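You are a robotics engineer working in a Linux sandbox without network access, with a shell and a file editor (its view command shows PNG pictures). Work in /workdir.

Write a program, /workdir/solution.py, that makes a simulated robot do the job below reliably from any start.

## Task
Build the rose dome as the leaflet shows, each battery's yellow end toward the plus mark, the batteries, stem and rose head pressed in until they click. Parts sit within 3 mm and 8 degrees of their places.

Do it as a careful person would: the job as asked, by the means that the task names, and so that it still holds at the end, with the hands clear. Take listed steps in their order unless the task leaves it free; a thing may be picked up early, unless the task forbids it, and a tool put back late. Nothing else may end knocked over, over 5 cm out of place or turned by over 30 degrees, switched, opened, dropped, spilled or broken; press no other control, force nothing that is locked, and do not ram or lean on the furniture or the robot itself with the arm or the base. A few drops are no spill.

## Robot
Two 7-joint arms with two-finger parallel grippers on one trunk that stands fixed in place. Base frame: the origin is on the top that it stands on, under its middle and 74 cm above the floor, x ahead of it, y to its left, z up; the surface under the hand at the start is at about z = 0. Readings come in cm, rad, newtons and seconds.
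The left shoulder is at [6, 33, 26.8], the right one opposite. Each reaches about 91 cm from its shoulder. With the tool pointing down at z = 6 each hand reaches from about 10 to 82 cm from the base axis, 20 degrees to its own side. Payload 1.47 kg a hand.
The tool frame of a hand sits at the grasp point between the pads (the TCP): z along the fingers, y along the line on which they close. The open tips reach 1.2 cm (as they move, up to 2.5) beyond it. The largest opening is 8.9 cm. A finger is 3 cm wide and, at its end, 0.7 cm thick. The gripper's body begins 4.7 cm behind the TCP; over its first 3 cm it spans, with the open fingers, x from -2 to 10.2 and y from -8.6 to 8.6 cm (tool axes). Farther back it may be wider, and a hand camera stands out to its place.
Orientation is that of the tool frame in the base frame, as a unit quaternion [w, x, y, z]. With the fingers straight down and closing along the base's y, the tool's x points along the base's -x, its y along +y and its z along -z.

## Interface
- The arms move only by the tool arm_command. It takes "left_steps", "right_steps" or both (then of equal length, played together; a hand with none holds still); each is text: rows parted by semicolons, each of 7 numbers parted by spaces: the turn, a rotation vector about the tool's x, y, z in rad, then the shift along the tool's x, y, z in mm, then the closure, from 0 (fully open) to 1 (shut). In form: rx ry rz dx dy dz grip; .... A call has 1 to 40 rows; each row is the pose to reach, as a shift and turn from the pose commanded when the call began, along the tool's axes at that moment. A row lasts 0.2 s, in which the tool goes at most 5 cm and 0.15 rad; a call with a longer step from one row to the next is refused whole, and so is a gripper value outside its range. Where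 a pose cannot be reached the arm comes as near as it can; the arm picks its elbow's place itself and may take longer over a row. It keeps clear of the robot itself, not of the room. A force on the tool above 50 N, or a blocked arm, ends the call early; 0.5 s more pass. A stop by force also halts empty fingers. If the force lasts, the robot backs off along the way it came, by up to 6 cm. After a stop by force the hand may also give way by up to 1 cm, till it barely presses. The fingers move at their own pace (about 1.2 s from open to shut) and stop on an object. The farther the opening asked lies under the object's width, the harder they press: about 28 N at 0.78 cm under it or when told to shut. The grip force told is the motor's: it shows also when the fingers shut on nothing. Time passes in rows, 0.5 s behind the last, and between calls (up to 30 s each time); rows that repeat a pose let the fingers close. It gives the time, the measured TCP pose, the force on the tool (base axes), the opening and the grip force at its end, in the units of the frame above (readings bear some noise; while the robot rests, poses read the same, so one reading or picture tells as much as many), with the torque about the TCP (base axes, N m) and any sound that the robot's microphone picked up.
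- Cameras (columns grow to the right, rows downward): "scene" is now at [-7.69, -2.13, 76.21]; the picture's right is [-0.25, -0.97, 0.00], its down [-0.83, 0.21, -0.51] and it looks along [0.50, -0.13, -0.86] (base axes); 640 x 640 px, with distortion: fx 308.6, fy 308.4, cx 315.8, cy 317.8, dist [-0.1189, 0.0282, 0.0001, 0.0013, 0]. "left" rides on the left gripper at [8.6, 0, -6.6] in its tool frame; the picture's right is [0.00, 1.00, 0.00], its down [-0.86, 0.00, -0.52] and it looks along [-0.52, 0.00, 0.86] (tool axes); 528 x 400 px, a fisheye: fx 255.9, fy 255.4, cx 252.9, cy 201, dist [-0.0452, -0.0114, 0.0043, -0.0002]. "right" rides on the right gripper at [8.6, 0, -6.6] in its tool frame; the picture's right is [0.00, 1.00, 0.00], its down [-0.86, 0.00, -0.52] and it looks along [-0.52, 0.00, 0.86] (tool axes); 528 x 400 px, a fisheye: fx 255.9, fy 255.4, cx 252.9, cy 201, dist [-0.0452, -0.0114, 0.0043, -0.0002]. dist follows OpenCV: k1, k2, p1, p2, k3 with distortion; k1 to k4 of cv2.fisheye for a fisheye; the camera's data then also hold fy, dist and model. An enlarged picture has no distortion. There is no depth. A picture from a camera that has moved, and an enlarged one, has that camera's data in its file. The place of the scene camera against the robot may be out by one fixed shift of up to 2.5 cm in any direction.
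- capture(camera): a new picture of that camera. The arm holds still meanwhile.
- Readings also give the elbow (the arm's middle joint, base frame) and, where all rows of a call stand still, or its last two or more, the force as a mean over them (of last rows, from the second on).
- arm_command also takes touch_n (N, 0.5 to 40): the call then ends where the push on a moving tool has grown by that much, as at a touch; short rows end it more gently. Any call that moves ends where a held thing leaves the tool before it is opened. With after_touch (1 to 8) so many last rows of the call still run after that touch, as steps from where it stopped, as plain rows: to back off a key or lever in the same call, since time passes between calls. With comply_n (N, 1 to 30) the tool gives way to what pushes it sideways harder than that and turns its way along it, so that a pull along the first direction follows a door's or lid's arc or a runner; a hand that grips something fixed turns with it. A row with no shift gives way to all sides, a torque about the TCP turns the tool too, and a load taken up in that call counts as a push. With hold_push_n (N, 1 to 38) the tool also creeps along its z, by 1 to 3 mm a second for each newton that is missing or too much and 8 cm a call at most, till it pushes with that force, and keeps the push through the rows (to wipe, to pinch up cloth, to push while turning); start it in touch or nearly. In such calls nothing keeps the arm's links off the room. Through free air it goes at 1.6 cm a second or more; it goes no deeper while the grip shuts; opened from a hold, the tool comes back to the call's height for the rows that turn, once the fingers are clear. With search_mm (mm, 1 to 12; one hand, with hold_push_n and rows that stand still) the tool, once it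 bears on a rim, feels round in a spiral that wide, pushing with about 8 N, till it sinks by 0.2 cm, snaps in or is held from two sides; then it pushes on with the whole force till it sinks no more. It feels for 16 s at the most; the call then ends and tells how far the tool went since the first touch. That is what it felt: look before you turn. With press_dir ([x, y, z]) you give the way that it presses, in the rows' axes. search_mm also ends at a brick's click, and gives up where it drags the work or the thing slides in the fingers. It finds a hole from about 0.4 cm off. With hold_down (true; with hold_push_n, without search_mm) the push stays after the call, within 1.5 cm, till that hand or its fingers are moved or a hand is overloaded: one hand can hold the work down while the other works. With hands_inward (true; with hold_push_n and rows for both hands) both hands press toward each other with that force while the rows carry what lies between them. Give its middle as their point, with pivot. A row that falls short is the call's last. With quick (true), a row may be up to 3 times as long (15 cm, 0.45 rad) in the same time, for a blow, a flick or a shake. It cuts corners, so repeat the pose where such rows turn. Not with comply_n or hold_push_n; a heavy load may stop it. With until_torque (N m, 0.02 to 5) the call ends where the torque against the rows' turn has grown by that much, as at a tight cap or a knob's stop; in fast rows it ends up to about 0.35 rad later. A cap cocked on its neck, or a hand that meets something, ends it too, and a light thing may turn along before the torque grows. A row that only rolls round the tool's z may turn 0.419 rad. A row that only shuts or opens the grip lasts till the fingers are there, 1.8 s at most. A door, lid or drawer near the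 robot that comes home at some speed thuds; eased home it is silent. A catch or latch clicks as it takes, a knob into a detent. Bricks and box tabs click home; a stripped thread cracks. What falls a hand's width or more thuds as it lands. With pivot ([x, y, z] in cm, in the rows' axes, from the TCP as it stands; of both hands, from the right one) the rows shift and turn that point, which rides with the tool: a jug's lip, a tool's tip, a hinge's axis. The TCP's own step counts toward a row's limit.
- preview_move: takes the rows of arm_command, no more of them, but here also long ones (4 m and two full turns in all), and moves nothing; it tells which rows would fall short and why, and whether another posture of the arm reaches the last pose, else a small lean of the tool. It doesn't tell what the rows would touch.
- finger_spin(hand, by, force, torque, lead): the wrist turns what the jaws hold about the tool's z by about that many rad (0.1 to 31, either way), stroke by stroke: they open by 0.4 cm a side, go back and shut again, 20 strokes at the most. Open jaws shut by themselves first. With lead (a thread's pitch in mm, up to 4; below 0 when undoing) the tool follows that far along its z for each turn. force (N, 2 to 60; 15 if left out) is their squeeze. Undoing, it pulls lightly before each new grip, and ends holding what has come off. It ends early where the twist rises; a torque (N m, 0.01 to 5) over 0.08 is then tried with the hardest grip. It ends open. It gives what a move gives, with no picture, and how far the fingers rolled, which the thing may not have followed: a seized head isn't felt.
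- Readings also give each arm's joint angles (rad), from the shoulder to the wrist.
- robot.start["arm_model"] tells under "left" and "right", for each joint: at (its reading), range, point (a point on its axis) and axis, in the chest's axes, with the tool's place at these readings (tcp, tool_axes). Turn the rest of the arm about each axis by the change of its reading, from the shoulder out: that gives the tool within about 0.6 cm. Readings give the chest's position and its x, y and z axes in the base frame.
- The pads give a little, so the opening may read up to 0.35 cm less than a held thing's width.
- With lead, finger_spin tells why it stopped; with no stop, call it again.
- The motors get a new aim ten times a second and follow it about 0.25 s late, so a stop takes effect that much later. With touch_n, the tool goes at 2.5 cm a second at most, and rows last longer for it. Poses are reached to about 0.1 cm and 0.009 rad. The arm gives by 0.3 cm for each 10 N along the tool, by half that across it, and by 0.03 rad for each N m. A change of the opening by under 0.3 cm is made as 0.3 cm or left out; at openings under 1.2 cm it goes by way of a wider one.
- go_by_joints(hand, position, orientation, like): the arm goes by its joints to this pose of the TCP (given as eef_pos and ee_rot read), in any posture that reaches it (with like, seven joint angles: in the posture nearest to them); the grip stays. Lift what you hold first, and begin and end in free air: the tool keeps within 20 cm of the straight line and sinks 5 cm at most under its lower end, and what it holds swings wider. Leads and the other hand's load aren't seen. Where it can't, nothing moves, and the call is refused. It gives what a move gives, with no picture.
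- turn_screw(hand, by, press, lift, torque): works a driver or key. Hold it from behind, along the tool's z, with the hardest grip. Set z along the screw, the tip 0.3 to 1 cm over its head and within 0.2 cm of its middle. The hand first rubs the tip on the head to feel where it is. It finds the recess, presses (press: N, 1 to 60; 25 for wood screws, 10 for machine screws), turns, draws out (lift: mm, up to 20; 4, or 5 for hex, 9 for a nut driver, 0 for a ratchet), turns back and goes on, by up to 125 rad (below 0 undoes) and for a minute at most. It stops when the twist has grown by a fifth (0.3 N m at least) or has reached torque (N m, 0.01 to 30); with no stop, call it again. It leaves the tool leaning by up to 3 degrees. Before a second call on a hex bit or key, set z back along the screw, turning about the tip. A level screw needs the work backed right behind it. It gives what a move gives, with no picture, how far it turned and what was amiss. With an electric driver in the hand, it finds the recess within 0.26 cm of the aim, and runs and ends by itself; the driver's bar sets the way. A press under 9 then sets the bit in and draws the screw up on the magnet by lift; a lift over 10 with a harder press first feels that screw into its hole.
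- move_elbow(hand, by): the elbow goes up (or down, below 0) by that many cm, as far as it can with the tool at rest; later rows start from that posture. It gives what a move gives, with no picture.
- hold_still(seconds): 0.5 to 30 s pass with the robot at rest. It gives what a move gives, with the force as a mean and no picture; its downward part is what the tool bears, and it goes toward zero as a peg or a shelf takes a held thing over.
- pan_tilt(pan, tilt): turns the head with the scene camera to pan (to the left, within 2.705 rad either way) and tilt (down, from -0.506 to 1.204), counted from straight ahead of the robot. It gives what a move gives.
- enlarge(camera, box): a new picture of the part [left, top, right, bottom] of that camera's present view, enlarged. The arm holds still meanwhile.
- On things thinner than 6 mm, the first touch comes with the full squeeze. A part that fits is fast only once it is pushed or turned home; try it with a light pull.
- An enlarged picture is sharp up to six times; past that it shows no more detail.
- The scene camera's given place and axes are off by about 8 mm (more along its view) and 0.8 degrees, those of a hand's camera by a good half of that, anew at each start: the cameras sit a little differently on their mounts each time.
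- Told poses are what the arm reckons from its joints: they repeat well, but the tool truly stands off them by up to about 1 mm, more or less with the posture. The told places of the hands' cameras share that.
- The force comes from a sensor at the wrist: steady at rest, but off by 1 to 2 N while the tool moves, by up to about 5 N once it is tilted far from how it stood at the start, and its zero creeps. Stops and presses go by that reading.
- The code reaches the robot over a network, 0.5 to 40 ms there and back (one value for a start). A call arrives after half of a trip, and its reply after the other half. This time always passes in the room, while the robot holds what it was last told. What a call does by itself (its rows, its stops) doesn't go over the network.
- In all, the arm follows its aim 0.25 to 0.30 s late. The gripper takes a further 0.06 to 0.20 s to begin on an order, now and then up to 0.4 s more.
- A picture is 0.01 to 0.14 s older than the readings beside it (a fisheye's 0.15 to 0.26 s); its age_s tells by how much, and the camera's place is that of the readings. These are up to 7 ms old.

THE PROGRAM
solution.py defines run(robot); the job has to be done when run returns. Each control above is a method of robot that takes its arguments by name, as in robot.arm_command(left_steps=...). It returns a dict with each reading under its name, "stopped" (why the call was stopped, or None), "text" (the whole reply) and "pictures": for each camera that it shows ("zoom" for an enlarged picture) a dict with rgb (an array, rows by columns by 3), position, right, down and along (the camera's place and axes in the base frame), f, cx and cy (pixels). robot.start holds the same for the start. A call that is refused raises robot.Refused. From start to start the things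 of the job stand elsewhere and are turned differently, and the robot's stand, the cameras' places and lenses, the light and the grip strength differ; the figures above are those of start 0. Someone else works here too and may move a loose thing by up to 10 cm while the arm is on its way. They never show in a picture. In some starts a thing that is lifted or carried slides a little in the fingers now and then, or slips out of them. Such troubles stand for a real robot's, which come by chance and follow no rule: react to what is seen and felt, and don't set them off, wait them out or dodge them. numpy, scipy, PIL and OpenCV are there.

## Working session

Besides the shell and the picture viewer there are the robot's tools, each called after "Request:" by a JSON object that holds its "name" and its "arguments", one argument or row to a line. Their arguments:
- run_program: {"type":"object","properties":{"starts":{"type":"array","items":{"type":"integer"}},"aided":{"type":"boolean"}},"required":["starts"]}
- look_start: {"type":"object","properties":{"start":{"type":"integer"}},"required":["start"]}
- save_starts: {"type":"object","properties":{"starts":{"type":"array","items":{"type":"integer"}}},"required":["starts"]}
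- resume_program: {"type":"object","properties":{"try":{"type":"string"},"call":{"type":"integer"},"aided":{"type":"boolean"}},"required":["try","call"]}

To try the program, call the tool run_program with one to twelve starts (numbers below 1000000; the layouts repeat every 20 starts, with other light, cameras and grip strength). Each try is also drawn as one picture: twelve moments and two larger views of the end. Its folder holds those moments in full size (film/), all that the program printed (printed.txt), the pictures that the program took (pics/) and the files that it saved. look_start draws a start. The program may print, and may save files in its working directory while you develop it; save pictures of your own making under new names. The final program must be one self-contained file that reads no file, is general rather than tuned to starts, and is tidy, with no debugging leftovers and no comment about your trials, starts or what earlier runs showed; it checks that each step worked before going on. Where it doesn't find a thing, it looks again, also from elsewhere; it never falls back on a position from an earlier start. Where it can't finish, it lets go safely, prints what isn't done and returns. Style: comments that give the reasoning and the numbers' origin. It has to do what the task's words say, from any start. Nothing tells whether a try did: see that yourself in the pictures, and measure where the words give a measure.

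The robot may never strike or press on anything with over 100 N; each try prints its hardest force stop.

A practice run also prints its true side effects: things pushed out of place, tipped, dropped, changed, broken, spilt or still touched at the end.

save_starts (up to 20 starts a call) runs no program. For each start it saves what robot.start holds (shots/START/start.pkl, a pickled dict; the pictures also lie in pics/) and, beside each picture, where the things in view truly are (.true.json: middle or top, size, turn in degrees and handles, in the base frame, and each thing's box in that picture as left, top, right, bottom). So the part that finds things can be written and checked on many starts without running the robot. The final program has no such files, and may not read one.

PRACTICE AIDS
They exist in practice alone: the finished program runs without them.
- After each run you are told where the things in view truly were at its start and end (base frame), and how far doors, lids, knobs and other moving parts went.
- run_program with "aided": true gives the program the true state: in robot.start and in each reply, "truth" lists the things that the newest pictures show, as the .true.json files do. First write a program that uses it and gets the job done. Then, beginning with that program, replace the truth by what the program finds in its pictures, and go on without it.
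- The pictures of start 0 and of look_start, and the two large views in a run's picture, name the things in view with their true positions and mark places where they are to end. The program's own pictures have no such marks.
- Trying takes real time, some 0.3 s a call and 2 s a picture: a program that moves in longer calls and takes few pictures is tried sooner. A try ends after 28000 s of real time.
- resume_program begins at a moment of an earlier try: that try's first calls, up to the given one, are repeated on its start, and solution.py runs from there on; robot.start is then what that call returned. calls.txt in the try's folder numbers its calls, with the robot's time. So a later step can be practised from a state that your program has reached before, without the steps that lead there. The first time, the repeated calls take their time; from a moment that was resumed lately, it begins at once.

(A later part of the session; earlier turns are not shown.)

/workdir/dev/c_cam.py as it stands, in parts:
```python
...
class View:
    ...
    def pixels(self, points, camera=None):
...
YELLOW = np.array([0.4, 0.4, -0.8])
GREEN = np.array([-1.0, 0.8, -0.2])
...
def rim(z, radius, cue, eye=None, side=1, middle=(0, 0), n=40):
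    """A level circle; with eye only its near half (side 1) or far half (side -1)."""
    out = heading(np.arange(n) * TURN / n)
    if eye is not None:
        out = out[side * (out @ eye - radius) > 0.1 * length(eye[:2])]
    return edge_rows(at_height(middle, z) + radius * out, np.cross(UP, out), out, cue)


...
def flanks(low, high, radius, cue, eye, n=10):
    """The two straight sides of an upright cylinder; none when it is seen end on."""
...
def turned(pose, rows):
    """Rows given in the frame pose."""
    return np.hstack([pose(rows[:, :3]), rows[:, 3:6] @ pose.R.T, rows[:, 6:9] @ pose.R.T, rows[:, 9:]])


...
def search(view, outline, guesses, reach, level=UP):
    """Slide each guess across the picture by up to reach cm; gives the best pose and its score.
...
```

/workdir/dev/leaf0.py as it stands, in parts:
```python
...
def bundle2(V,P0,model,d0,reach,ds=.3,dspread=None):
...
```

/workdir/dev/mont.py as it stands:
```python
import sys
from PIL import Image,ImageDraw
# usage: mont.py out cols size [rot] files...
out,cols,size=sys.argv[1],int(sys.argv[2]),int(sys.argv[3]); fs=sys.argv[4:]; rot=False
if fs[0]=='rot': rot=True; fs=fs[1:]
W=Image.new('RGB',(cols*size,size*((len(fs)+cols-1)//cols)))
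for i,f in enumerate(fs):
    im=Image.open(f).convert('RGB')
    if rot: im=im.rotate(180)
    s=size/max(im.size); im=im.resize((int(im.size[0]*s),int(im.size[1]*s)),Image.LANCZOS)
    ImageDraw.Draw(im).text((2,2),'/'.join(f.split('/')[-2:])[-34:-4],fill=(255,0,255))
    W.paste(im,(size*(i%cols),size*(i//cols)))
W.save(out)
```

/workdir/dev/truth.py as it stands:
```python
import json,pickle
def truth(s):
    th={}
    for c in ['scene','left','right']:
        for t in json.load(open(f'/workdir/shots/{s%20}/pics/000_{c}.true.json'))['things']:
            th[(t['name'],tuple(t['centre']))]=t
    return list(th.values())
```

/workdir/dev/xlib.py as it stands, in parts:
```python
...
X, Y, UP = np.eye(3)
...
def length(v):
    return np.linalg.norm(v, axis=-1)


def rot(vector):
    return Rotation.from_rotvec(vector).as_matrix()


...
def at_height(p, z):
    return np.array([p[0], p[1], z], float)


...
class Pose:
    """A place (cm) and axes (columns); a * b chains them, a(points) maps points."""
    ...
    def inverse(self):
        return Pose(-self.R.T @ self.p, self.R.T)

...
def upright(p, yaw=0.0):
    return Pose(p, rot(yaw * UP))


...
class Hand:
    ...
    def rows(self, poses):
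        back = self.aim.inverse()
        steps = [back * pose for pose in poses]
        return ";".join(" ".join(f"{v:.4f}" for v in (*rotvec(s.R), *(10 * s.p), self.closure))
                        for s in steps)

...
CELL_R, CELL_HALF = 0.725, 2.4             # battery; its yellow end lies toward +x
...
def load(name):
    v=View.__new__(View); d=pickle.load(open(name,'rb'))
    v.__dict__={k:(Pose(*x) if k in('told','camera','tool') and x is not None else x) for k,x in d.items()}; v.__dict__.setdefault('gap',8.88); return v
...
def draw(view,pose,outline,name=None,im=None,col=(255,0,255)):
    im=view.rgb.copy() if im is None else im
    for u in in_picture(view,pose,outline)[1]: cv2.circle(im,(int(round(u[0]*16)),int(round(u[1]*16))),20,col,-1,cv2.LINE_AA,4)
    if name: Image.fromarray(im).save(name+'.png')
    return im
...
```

```bash
cd /workdir; ls runs/013_start12/*.png | head -20; cat > /tmp/t.py <<'E'
import sys; sys.path.insert(0,'dev')
from leaf0 import *
def bat(d):
    def o(eye):
        lying=Pose(CELL_R*UP,rot(np.pi/2*Y)); e=lying.inverse()(eye); rows=[flanks(d[0],d[1],d[3],GREEN,e),flanks(d[1],d[2],d[3],YELLOW,e,6)]
        for z,cue,out in((d[1],YELLOW-GREEN,-1),(d[0],GREEN,-1),(d[2],YELLOW,1)):
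            faces=z!=d[1] and out*(e[2]-z)>0
            r=rim(z,d[3]-(0 if z==d[1] else d[4]),GREEN if faces else cue,at_height(e,0),-1 if faces else 1,n=24); r[:,6:9]=out*UP; rows.append(r)
        return turned(lying,np.vstack(rows))
    return o
d0=np.array([-2.4,1.0,2.4,.725,.03]); V=[];Ps=[]
for s,fs in ((10,sorted(glob.glob('runs/007_start10/battery0_?.pkl'))),(2,sorted(glob.glob('runs/006_start2/battery0_?.pkl')))):
    for f in fs:
        v=load(f); t=min([t for t in truth(s) if t['name']=='battery'],key=lambda t:length(v.pixels(np.array(t['centre']))-264)); P=upright(at_height(t['centre'],0),np.radians(t['yaw']))
        V.append(v); Ps.append(search(v,bat(d0),[P],1.6,level=v.camera.axis)[0]); print(t['centre'],t['size'])
Ps,d0=bundle2(V,Ps,bat,d0,.3); print(d0,[P.p for P in Ps])
for k,(v,P) in enumerate(zip(V,Ps)): draw(v,P,bat(d0),f'/tmp/l_b{k}')
E
rm /tmp/l_*; python3 /tmp/t.py; python3 dev/mont.py /tmp/m.png 5 400 /tmp/l_*.png $(ls runs/013_start12/*.png | grep -v film | head -5)
```

```text
runs/013_start12/b0.png
runs/013_start12/b0t.png
runs/013_start12/b0u.png
runs/013_start12/b1.png
runs/013_start12/b1t.png
runs/013_start12/b1u.png
runs/013_start12/film.png
[22.6, 11.3, 0.7] [4.9, 1.4, 1.5]
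[22.6, 11.3, 0.7] [4.9, 1.4, 1.5]
[22.6, 11.3, 0.7] [4.9, 1.4, 1.5]
[37.2, 9.9, 0.7] [4.9, 1.4, 1.5]
[37.2, 9.9, 0.7] [4.9, 1.4, 1.5]
med miss 0.0069 [np.float64(-82.9), np.float64(-82.8), np.float64(-83.5), np.float64(60.3), np.float64(60.5)]
[-2.47   0.999  2.486  0.713  0.039] [array([22.596, 11.358,  0.003]), array([22.479, 11.213, -0.218]), array([22.515, 11.171, -0.181]), array([37.194,  9.87 ,  0.217]), array([37.333,  9.671,  0.023])]
```

View /tmp/m.png

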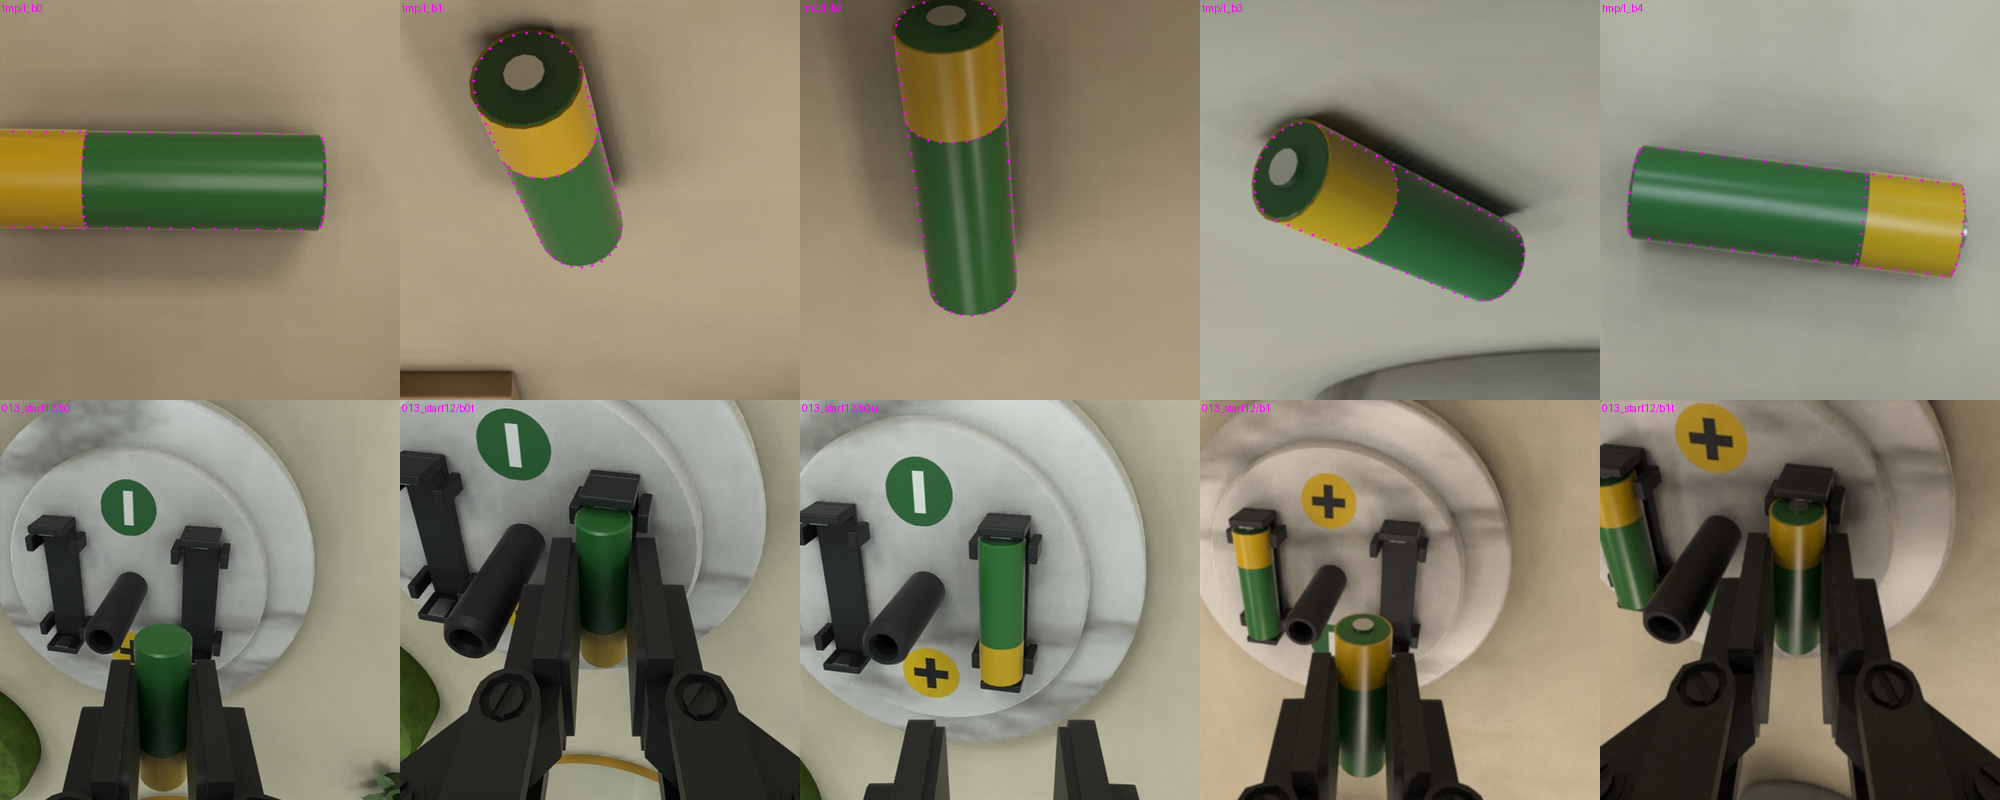

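```bash
cd /workdir; ls; ls dev; wc -l dev/*.py; cat dev/a_geom.py
```

```text
dev
pics
runs
shots
solution.py
start0
sv
__pycache__
a_geom.py
b_arm.py
c_cam.py
cal0.py
d_parts.py
dims.py
dims2.py
e_things.py
f_table.py
leaf0.py
lib0.py
mklib.sh
mkx.sh
mont.py
mosaic.py
rose0.py
scan0.py
scan1.py
survey_prog.py
truth.py
x_exp.py
xlib.py
   115 dev/a_geom.py
   409 dev/b_arm.py
   298 dev/c_cam.py
    30 dev/cal0.py
   127 dev/d_parts.py
    23 dev/dims.py
    17 dev/dims2.py
   220 dev/e_things.py
    48 dev/f_table.py
    48 dev/leaf0.py
    63 dev/lib0.py
    13 dev/mont.py
    12 dev/mosaic.py
    38 dev/rose0.py
    36 dev/scan0.py
    22 dev/scan1.py
   944 dev/survey_prog.py
     7 dev/truth.py
   175 dev/x_exp.py
  1392 dev/xlib.py
  4037 total
from functools import cached_property

import cv2
import numpy as np
from scipy import ndimage
from scipy.optimize import least_squares
from scipy.sparse.csgraph import dijkstra
from scipy.spatial.transform import Rotation

# ---------------------------------------------------------------- geometry

X, Y, UP = np.eye(3)
TURN = 2 * np.pi


class Trouble(Exception):
    """A step did not work out; the text says what was seen or felt."""


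def unit(v):
    v = np.asarray(v, float)
    return v / (np.linalg.norm(v, axis=-1, keepdims=True) + 1e-12)


def length(v):
    return np.linalg.norm(v, axis=-1)


def rot(vector):
    return Rotation.from_rotvec(vector).as_matrix()


def rotvec(matrix):
    return Rotation.from_matrix(matrix).as_rotvec()


def heading(angle):
    return np.stack([np.cos(angle), np.sin(angle), np.zeros_like(angle)], -1)


def bearing(v):
    return float(np.arctan2(v[1], v[0]))


def wrap(angle, period=TURN):
    return (angle + period / 2) % period - period / 2


def at_height(p, z):
    return np.array([p[0], p[1], z], float)


def between(a, b):
    """The shortest rotation that takes direction a to direction b."""
    a, b = unit(a), unit(b)
    axis = np.cross(a, b)
    if length(axis) < 1e-9:
        axis = np.cross(a, X if abs(a[0]) < 0.9 else Y) * 1e-9
    return rot(unit(axis * 1e6) * np.arctan2(length(axis), a @ b))


def axes_from(z, y):
    """Right-handed axes with the given z, and y as near the given y as can be."""
    z = unit(z)
    y = unit(y - z * (z @ y))
    return np.column_stack([np.cross(y, z), y, z])


def pointing_down(camera_side, lean=0.0):
    """Tool axes: fingers down, the camera on the side with this bearing.

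    With lean > 0 the hand leans toward the camera, which then looks more level.
    """
    return axes_from(-UP, np.cross(-UP, heading(camera_side))) @ rot(-lean * Y)


class Pose:
    """A place (cm) and axes (columns); a * b chains them, a(points) maps points."""

    def __init__(self, p=(0, 0, 0), R=np.eye(3)):
        self.p, self.R = np.array(p, float), np.array(R, float)

    def __mul__(self, other):
        return Pose(self(other.p), self.R @ other.R)

    def __call__(self, points):
        return np.asarray(points, float) @ self.R.T + self.p

    def inverse(self):
        return Pose(-self.R.T @ self.p, self.R.T)

    def shifted(self, by):
        return Pose(self.p + by, self.R)

    def toward(self, other, share):
        return Pose(self.p + share * (other.p - self.p),
                    self.R @ rot(share * rotvec(self.R.T @ other.R)))

    @property
    def axis(self):
        return self.R[:, 2]

    @property
    def yaw(self):
        return bearing((between(self.axis, UP) @ self.R)[:, 0])

    @property
    def tilt(self):
        return float(np.arccos(np.clip(self.R[2, 2], -1, 1)))


def upright(p, yaw=0.0):
    return Pose(p, rot(yaw * UP))
```

```bash
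cd /workdir; cat dev/b_arm.py
```

```text
# ---------------------------------------------------------------- the room

def cylinder(middle, radius, top, foot=-5.0):
    """Distance from points to an upright cylinder."""
    def distance(points):
        out = np.hypot(points[..., 0] - middle[0], points[..., 1] - middle[1]) - radius
        over = np.maximum(points[..., 2] - top, foot - points[..., 2])
        return np.where((out > 0) & (over > 0), np.hypot(out, over), np.maximum(out, over))
    return distance


def block(pose, half):
    """Distance from points to a box with these half sizes about pose."""
    back = pose.inverse()

    def distance(points):
        out = np.abs(back(points)) - half
        return length(np.maximum(out, 0)) + np.minimum(out.max(-1), 0)
    return distance


def balls(spheres):
    """Distance from points to a set of spheres (rows of x, y, z, radius)."""
    low, high = (spheres[:, :3] - spheres[:, 3:]).min(0), (spheres[:, :3] + spheres[:, 3:]).max(0)

    def distance(points):
        far = np.maximum(low - points, points - high).max(-1)   # enough for points well away
        near = points[far < 12]
        square = (near ** 2).sum(1)[:, None] + (spheres[:, :3] ** 2).sum(1) - 2 * near @ spheres[:, :3].T
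        far[far < 12] = (np.sqrt(np.maximum(square, 0)) - spheres[:, 3]).min(1)
        return far
    return distance


# ---------------------------------------------------------------- the arms

FULL_GAP = 8.88      # opening at closure 0; it falls linearly to 0 at closure 1
FINGER_HALF = 1.55   # half a finger's width


def tip_reach(gap):
    """How far the tips stand beyond the TCP: they swing on 5.5 cm links, 1.2 open, 2.5 at most."""
    return np.sqrt(5.5 ** 2 - (gap / 2 - 0.9) ** 2) - 3.0


def finger_spheres(gap):
    """Spheres (tool frame) that fill both fingers: 0.7 cm thick at the end, 1.3 cm higher up."""
    tip = tip_reach(gap)
    one = [(x, gap / 2 + 0.35, tip - 0.35, 0.35) for x in (-1.2, -0.4, 0.4, 1.2)]
    one += [(x, gap / 2 + 0.65, tip - back, 0.7) for x in (-0.9, 0.9) for back in (1.6, 2.6, 3.6)]
    one = np.array(one)
    return np.vstack([one, one * [1, -1, 1, 1]])


def body_spheres(gap):
    """Spheres (tool frame) round the knuckles, the gripper's body and the camera on its strut."""
    tip = tip_reach(gap)
    side = np.array([(0, gap / 2 + 1.6, tip - 5.0, 1.7), (0, 0.33 * gap + 4.5, tip - 7.7, 1.7),
                     (0, 3.0, -7.0, 2.8), (0, 2.0, -11.5, 3.9)])
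    middle = [(0, 0, -7.0, 2.8), (0, 0, -16.5, 5.0), (9.3, 0, -7.7, 2.5), (6.0, 0, -10.5, 1.5),
              (-4.3, 0, -10.2, 2.8)]
    return np.vstack([side, side * [1, -1, 1, 1], middle])


class Chain:
    """One arm's kinematics, for many postures at once, from the robot's own arm model."""

    def __init__(self, model, chest):
        self.at = np.array(model["at"])
        self.low, self.high = np.array(model["range"]).T
        self.points = chest(model["point"])
        self.axes = unit(np.array(model["axis"]) @ chest.R.T)
        self.tool = chest * Pose(model["tcp"], Rotation.from_matrix(
            np.array(model["tool_axes"]).T).as_matrix())
        self.cross = np.array([np.cross(np.eye(3), a) for a in self.axes])
        self.shoulder = self.points[0]

    def forward(self, q):
        """TCP places, tool axes, and each joint's point and axis, for postures q (n, 7)."""
        n = len(q)
        R, t = np.tile(np.eye(3), (n, 1, 1)), np.zeros((n, 3))
        points, axes = np.empty((n, 7, 3)), np.empty((n, 7, 3))
        sin, cos = np.sin(q - self.at), np.cos(q - self.at)
        for j, K in enumerate(self.cross):
            points[:, j], axes[:, j] = R @ self.points[j] + t, R @ self.axes[j]
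            R = R @ (np.eye(3) + sin[:, j, None, None] * K + (1 - cos[:, j, None, None]) * (K @ K))
            t = points[:, j] - R @ self.points[j]
        return R @ self.tool.p + t, R @ self.tool.R, points, axes

    def pose(self, q):
        p, R = self.forward(q[None])[:2]
        return Pose(p[0], R[0])

    def solve(self, p, R, q, rounds=25):
        """Damped least squares from postures q to poses (p, R); gives postures and which arrived."""
        q = q.copy()
        for i in range(rounds + 1):
            tcp, tool, points, axes = self.forward(q)
            # 20 cm per rad weighs turns like shifts at about a hand's length.
            error = np.hstack([(p - tcp) / 20, rotvec(R @ tool.transpose(0, 2, 1))])
            if i == rounds:
                return q, length(error) < 0.01
            J = np.concatenate([np.cross(axes, tcp[:, None] - points) / 20, axes], 2)
            gain = np.linalg.solve(J.transpose(0, 2, 1) @ J + 0.003 * np.eye(6), error[..., None])
            step = (J @ gain)[..., 0]
            step *= np.minimum(1, 0.5 / (np.abs(step).max(1, keepdims=True) + 1e-9))
            q = np.clip(q + step, self.low + 0.12, self.high - 0.12)

    def seeds(self, p):
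        """Elbow-up postures that face p, with a spread of elbow swings and wrist turns."""
        face = np.sign(self.axes[0, 2]) * bearing(p - self.shoulder)
        return np.array([[face - 0.6 * swing, 0.0, swing, 1.3, wrist, 1.2, roll]
                         for swing, wrist in ((0, 0), (0.9, 0), (-0.9, 0), (0, 1.5), (0, -1.5))
                         for roll in (-1.6, 1.6)])

    def link_spheres(self, points, axes):
        """Spheres (n, k, 4) round the upper arm (the first four), the forearm and the wrist."""
        shoulder, bend, elbow, wrist, flange = (points[:, j] for j in (1, 2, 3, 4, 6))
        along = axes[:, 4] * np.sign(((wrist - elbow) * axes[:, 4]).sum(1, keepdims=True))
        rows = [(shoulder + (bend - shoulder) * s, 7.0) for s in (0.25, 0.5, 0.75)] + [(elbow, 8.0)]
        rows += [(wrist - along * back, 6.0) for back in (30, 22, 15, 8, 0)]
        rows += [((wrist + flange) / 2, 6.0), (flange, 4.5)]
        return np.stack([np.column_stack([c, np.full(len(c), r)]) for c, r in rows], 1)


def placed(p, R, spheres):
    """Spheres given in a frame, for n poses (p, R) of that frame: (n, k, 4)."""
    centres = spheres[:, :3] @ R.transpose(0, 2, 1) + p[:, None]
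    return np.concatenate([centres, np.broadcast_to(spheres[:, 3:], (*centres.shape[:2], 1))], 2)


def room_left(spheres, obstacles):
    """The least free room (n,) between each set of spheres (n, k, 4) and the obstacles."""
    least = np.full(len(spheres), 50.0)
    for distance in obstacles:
        least = np.minimum(least, (distance(spheres[..., :3]) - spheres[..., 3]).min(1))
    return least


class Hand:
    """One arm with its gripper and camera: plans moves clear of the room and carries them out."""

    def __init__(self, cell, name):
        self.cell, self.robot, self.name = cell, cell.robot, name
        start = cell.robot.start
        chest = Pose(start["chest position"], np.array(start["chest axes"]).T)
        self.chain = Chain(start["arm_model"][name], chest)
        self.aim = self.pose          # the commanded pose, from which rows count
        self.closure = 0.0 if self.reading("finger_force") < 5 else 1.0
        self.load = np.zeros((0, 4))  # spheres round what is held, in the tool frame
        self.mount = Pose()           # the camera's true pose in its told frame
        self.lens = View(start["pictures"][name])
        self.camera = self.pose.inverse() * self.lens.told   # as told, in the tool frame

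    def reading(self, what):
        return self.cell.last[f"{self.name}_{what}"]

    @property
    def pose(self):
        w, x, y, z = self.reading("ee_rot")
        return Pose(self.reading("eef_pos"), Rotation.from_quat([x, y, z, w]).as_matrix())

    @property
    def q(self):
        return np.array(self.reading("joint angles"))

    @property
    def gap(self):
        return self.reading("finger_gap")

    @property
    def force(self):
        return np.array(self.reading("wrist_force"))

    @property
    def other(self):
        return next(hand for hand in self.cell.hands if hand is not self)

    # ---- planning

    def spheres(self):
        """Spheres round the whole arm as it stands, with the margin that the robot keeps between arms."""
        p, R, points, axes = self.chain.forward(self.q[None])
        tool = np.vstack([body_spheres(self.gap), finger_spheres(self.gap)[::3], self.load])
        arm = np.vstack([self.chain.link_spheres(points, axes)[0], [*self.chain.shoulder, 7.5]])
        return np.vstack([arm + [0, 0, 0, 2.5], placed(p, R, tool)[0] + [0, 0, 0, 1.0]])

    def room(self, q, gap, load=None, ignore=(), other=True, fingers=True):
        """Free room in cm round the arm, and what it holds, in each of the postures q."""
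        p, R, points, axes = self.chain.forward(q)
        links = self.chain.link_spheres(points, axes)
        tool = [body_spheres(gap)]
        if fingers:
            tool += [finger_spheres(gap), self.load if load is None else load]
        tool = placed(p, R, np.vstack(tool))
        around = self.cell.obstacles(ignore) + [self.other.column()]
        if other:
            around.append(balls(self.other.spheres()))
        far = np.concatenate([links[:, 5:], tool], 1)
        to_upper_arm = length(far[:, 2:, None, :3] - links[:, None, :3, :3]) - far[:, 2:, None, 3] - 6.5
        return np.minimum.reduce([room_left(links[:, :5], around), to_upper_arm.min((1, 2)),
                                  room_left(far, around + [self.column()])])

    def column(self):
        """The arm's own foot and shoulder: 6.5 cm in radius, 7 cm higher than the joint."""
        return cylinder(self.chain.shoulder, 6.5, self.chain.shoulder[2] + 7)

    def postures(self, ways, gap, load=None, ignore=(), other=True, need=0.8):
        """For each way (a list of poses gone through in straight lines): cost and first posture.

        The cost is infinite where no posture follows the way with the needed room to spare.
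        It prefers room, joints far from their ends, a plain elbow and a short trip.
        The fingers are checked at the first pose only: later ones are meant to touch things.
        """
        chain = self.chain
        seeds = [np.vstack([chain.seeds(way[0].p), self.q]) for way in ways]
        q, owner = np.vstack(seeds), np.repeat(np.arange(len(ways)), len(seeds[0]))
        room, edge, first = np.full(len(q), 50.0), np.full(len(q), 9.0), q
        for k in range(len(ways[0])):
            p, R = np.array([way[k].p for way in ways]), np.array([way[k].R for way in ways])
            before = q
            q, ok = chain.solve(p[owner], R[owner], q, 10 if k else 25)
            if k:
                ok &= np.abs(q - before).max(1) < 1.0
            else:
                first = q
            q, first, owner, room, edge = q[ok], first[ok], owner[ok], room[ok], edge[ok]
            if not len(q):
                break
            room = np.minimum(room, self.room(q, gap, load, ignore, other, fingers=k == 0))
            edge = np.minimum(edge, np.minimum(q - chain.low, chain.high - q).min(1))
        cost = (0.6 * np.maximum(0, 4 - room) + 5 * np.maximum(0, 0.45 - edge)
                + 0.5 * np.abs(first[:, 2]) + 0.3 * np.abs(first[:, 4])
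                + 1.5 * np.maximum(0, 0.5 - np.abs(first[:, 5]))
                + 0.15 * length((first - self.q) * [1, 1, 1, 1, 1, 1, 0.6]))
        cost[room < need] = np.inf
        costs, best = np.full(len(ways), np.inf), np.zeros((len(ways), 7))
        for i in np.argsort(-cost):
            costs[owner[i]], best[owner[i]] = cost[i], first[i]
        return costs, best

    def route(self, goal, upright_only=False):
        """Postures to pass on the way to the posture goal, joined by straight joint moves."""
        start, chain = self.q, self.chain
        ends = self.room(np.array([start, goal]), self.gap)
        tool_axis = chain.pose(start).axis

        def free(a, b):
            q = np.linspace(a, b, int(np.abs(b - a).max() / 0.04) + 2)
            p, R = chain.forward(q)[:2]
            # 2.5 cm of room on the way; near an end that has less, as much as it has.
            need = np.minimum.reduce([np.full(len(q), 2.5)] + [
                room - 0.3 + 4 * np.abs(q - end).max(1) for room, end in zip(ends, (start, goal))])
            level = not upright_only or (R[:, :, 2] @ tool_axis).min() > np.cos(0.3)
            return level and bool((self.room(q, self.gap) >= need).all())

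        if free(start, goal):
            return [goal]
        # Stations: each end raised, and postures in between raised and drawn in at random.
        random = np.random.default_rng(0)
        lifts = np.array([6.0, 14.0, 24.0])
        share = np.concatenate([np.zeros(3), np.ones(3), random.uniform(0, 1, 70)])
        q = start + share[:, None] * (goal - start)
        q[6:] += random.normal(0, 0.35, (70, 7)) * [1, 0.3, 0.5, 0.3, 0.3, 0.3, 1]
        p, R = chain.forward(q)[:2]
        p[:, 2] += np.concatenate([lifts, lifts, random.uniform(0, 28, 70)])
        if upright_only:
            R = np.array([between(r[:, 2], tool_axis) @ r for r in R])
        q, ok = chain.solve(p, R, q)
        q = q[ok & (self.room(q, self.gap) > 2.5)]
        nodes = np.vstack([start, goal, q])
        span = length((nodes[:, None] - nodes) * [1.5, 1.5, 1, 1, 0.6, 0.6, 0.4]) + 0.3
        checked = set()
        for _ in range(400):   # shortest path first; an edge is only checked when it is used
            reach, before = dijkstra(span, indices=1, return_predecessors=True)
            if not np.isfinite(reach[0]):
                break
            path = [0]
            while path[-1] != 1:
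                path.append(before[path[-1]])
            for a, b in zip(path, path[1:]):
                if (a, b) not in checked and not free(nodes[a], nodes[b]):
                    span[a, b] = span[b, a] = np.inf
                    break
                checked.add((a, b))
            else:
                return list(nodes[path[1:]])
        return None

    # ---- moving

    def travel(self, pose, posture, upright_only=False):
        """Go by joints through free air to pose, in this posture. False if no way is found."""
        route = self.route(posture, upright_only)
        if route is None:
            return False
        legs = []
        for a, b in zip([self.q] + route, route):
            # Legs that stay near their chord leave the robot no reason to pick its own detour.
            for n in range(1, 9):
                p = self.chain.forward(np.linspace(a, b, 2 * n + 1))[0]
                if (length(p[1::2] - (p[:-1:2] + p[2::2]) / 2).max() < 8
                        and (np.minimum(p[:-1:2, 2], p[2::2, 2]) - p[1::2, 2]).max() < 2.5):
                    break
            legs += list(np.linspace(a, b, n + 1)[1:])
        for q in legs:
            if not self.leg(pose if q is legs[-1] else self.chain.pose(q), q):
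                return False
        return True

    def leg(self, pose, posture):
        x, y, z, w = Rotation.from_matrix(pose.R).as_quat()
        try:
            self.cell.last = self.robot.go_by_joints(
                hand=self.name, position=[float(v) for v in pose.p],
                orientation=[float(v) for v in (w, x, y, z)], like=[float(v) for v in posture])
        except self.robot.Refused as refusal:
            log("refused", self.name, refusal, self.pose.p, pose.p, self.q, posture)
            # The tool can still be led along the same way in rows, unless the wrist has to flip.
            if np.abs(posture - self.q)[[2, 4]].max() > 1.5:
                return False
            way = [self.chain.pose(q) for q in np.linspace(self.q, posture, 13)[1:-1]]
            return self.follow(way + [pose], step=4.0) is None
        self.aim = pose
        if self.cell.last["stopped"] or length(self.pose.p - pose.p) > 0.6:
            log("travel stopped", self.name, self.cell.last["stopped"], self.pose.p, pose.p)
            self.aim = self.pose
            return False
        return True

    def rows(self, poses):
        back = self.aim.inverse()
        steps = [back * pose for pose in poses]
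        return ";".join(" ".join(f"{v:.4f}" for v in (*rotvec(s.R), *(10 * s.p), self.closure))
                        for s in steps)

    def send(self, poses, **options):
        self.cell.last = self.robot.arm_command(**{f"{self.name}_steps": self.rows(poses)}, **options)
        stopped = self.cell.last["stopped"]
        # After a stop, a push or a row that fell short, the robot counts from where the tool is.
        lost = length(self.pose.p - poses[-1].p) > 0.5
        if lost and not stopped and "hold_push_n" not in options:
            log("LOST", self.pose.p, poses[-1].p, self.q, self.room(self.q[None], self.gap), self.cell.last["text"][-300:])
        if stopped and "as much as was asked" not in stopped:
            log("STOP", self.pose.p, poses[-1].p, self.q, self.room(self.q[None], self.gap), stopped)
        self.aim = self.pose if stopped or lost or "hold_push_n" in options else poses[-1]
        return stopped or (lost and "hold_push_n" not in options and "fell short") or None

    def follow(self, way, step=2.5, **options):
        """Move through these poses, at most step cm a row; gives why it stopped early, or None."""
        poses = []
        for a, b in zip([self.aim] + way, way):
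            turn = length(rotvec(a.R.T @ b.R))
            n = int(np.ceil(max(length(b.p - a.p) / step, turn / 0.12, 1)))
            poses += [a.toward(b, i / n) for i in range(1, n + 1)]
        for i in range(0, len(poses), 40):
            stopped = self.send(poses[i:i + 40], **options)
            if stopped:
                return stopped
        return None

    def line(self, pose, step=2.5, **options):
        return self.follow([pose], step, **options)

    def set_gap(self, gap):
        self.closure = float(np.clip(1 - gap / FULL_GAP, 0, 1))
        return self.send([self.aim])

    # ---- looking

    def shot(self, point, radius):
        """An enlarged picture of what lies within radius cm of point."""
        tool = self.pose
        camera = tool * self.camera * self.mount
        middle = self.lens.pixels(point, camera)
        # Six times is the most that an enlargement gains.
        half = max(self.lens.focal[0] * np.arctan(radius / length(point - camera.p)), self.lens.size[0] / 12)
        half = min(half, self.lens.size[1] / 2)
        middle = np.clip(middle, half, self.lens.size - half)
        reply = self.robot.enlarge(camera=self.name, box=[int(v) for v in (*(middle - half), *(middle + half))])
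        self.cell.zoomreply = reply
        return View(reply["pictures"]["zoom"], self.mount, tool, self.gap)

    def viewing_pose(self, eye, point, roll):
        """The tool pose with the camera at eye and point 14 degrees above the picture's middle,
        where the fingers are least in the way. With roll 0 the gripper is beyond or over the camera."""
        along = unit(point - eye)
        right = np.cross(UP, along) if length(along[:2]) > 0.01 else Y
        looking = axes_from(along, np.cross(along, right)) @ rot(roll * UP) @ rot(-0.24 * X)
        return Pose(eye, looking) * self.camera.inverse()

    def go(self, ways, extra=0.0, **how):
        """Travel to the start of the best of these ways; gives its number, or None."""
        costs, postures = self.postures(ways, self.gap, **how)
        costs = costs + extra
        for i in np.argsort(costs)[:6]:
            if np.isfinite(costs[i]) and self.travel(ways[i][0], postures[i]):
                return i
        return None

    def go_look(self, eyes, point, extra=0.0):
        """Bring the camera to one of the places eyes, aimed at point."""
        rolls = np.arange(12) * TURN / 12
        ways = [[self.viewing_pose(eye, point, roll)] for eye in eyes for roll in rolls]
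        leaning = np.array([1 + way[0].axis[2] for way in ways])
        extra = np.repeat(np.broadcast_to(extra, len(eyes)), len(rolls))
        return self.go(ways, extra + 1.5 * leaning, need=1.5) is not None
```

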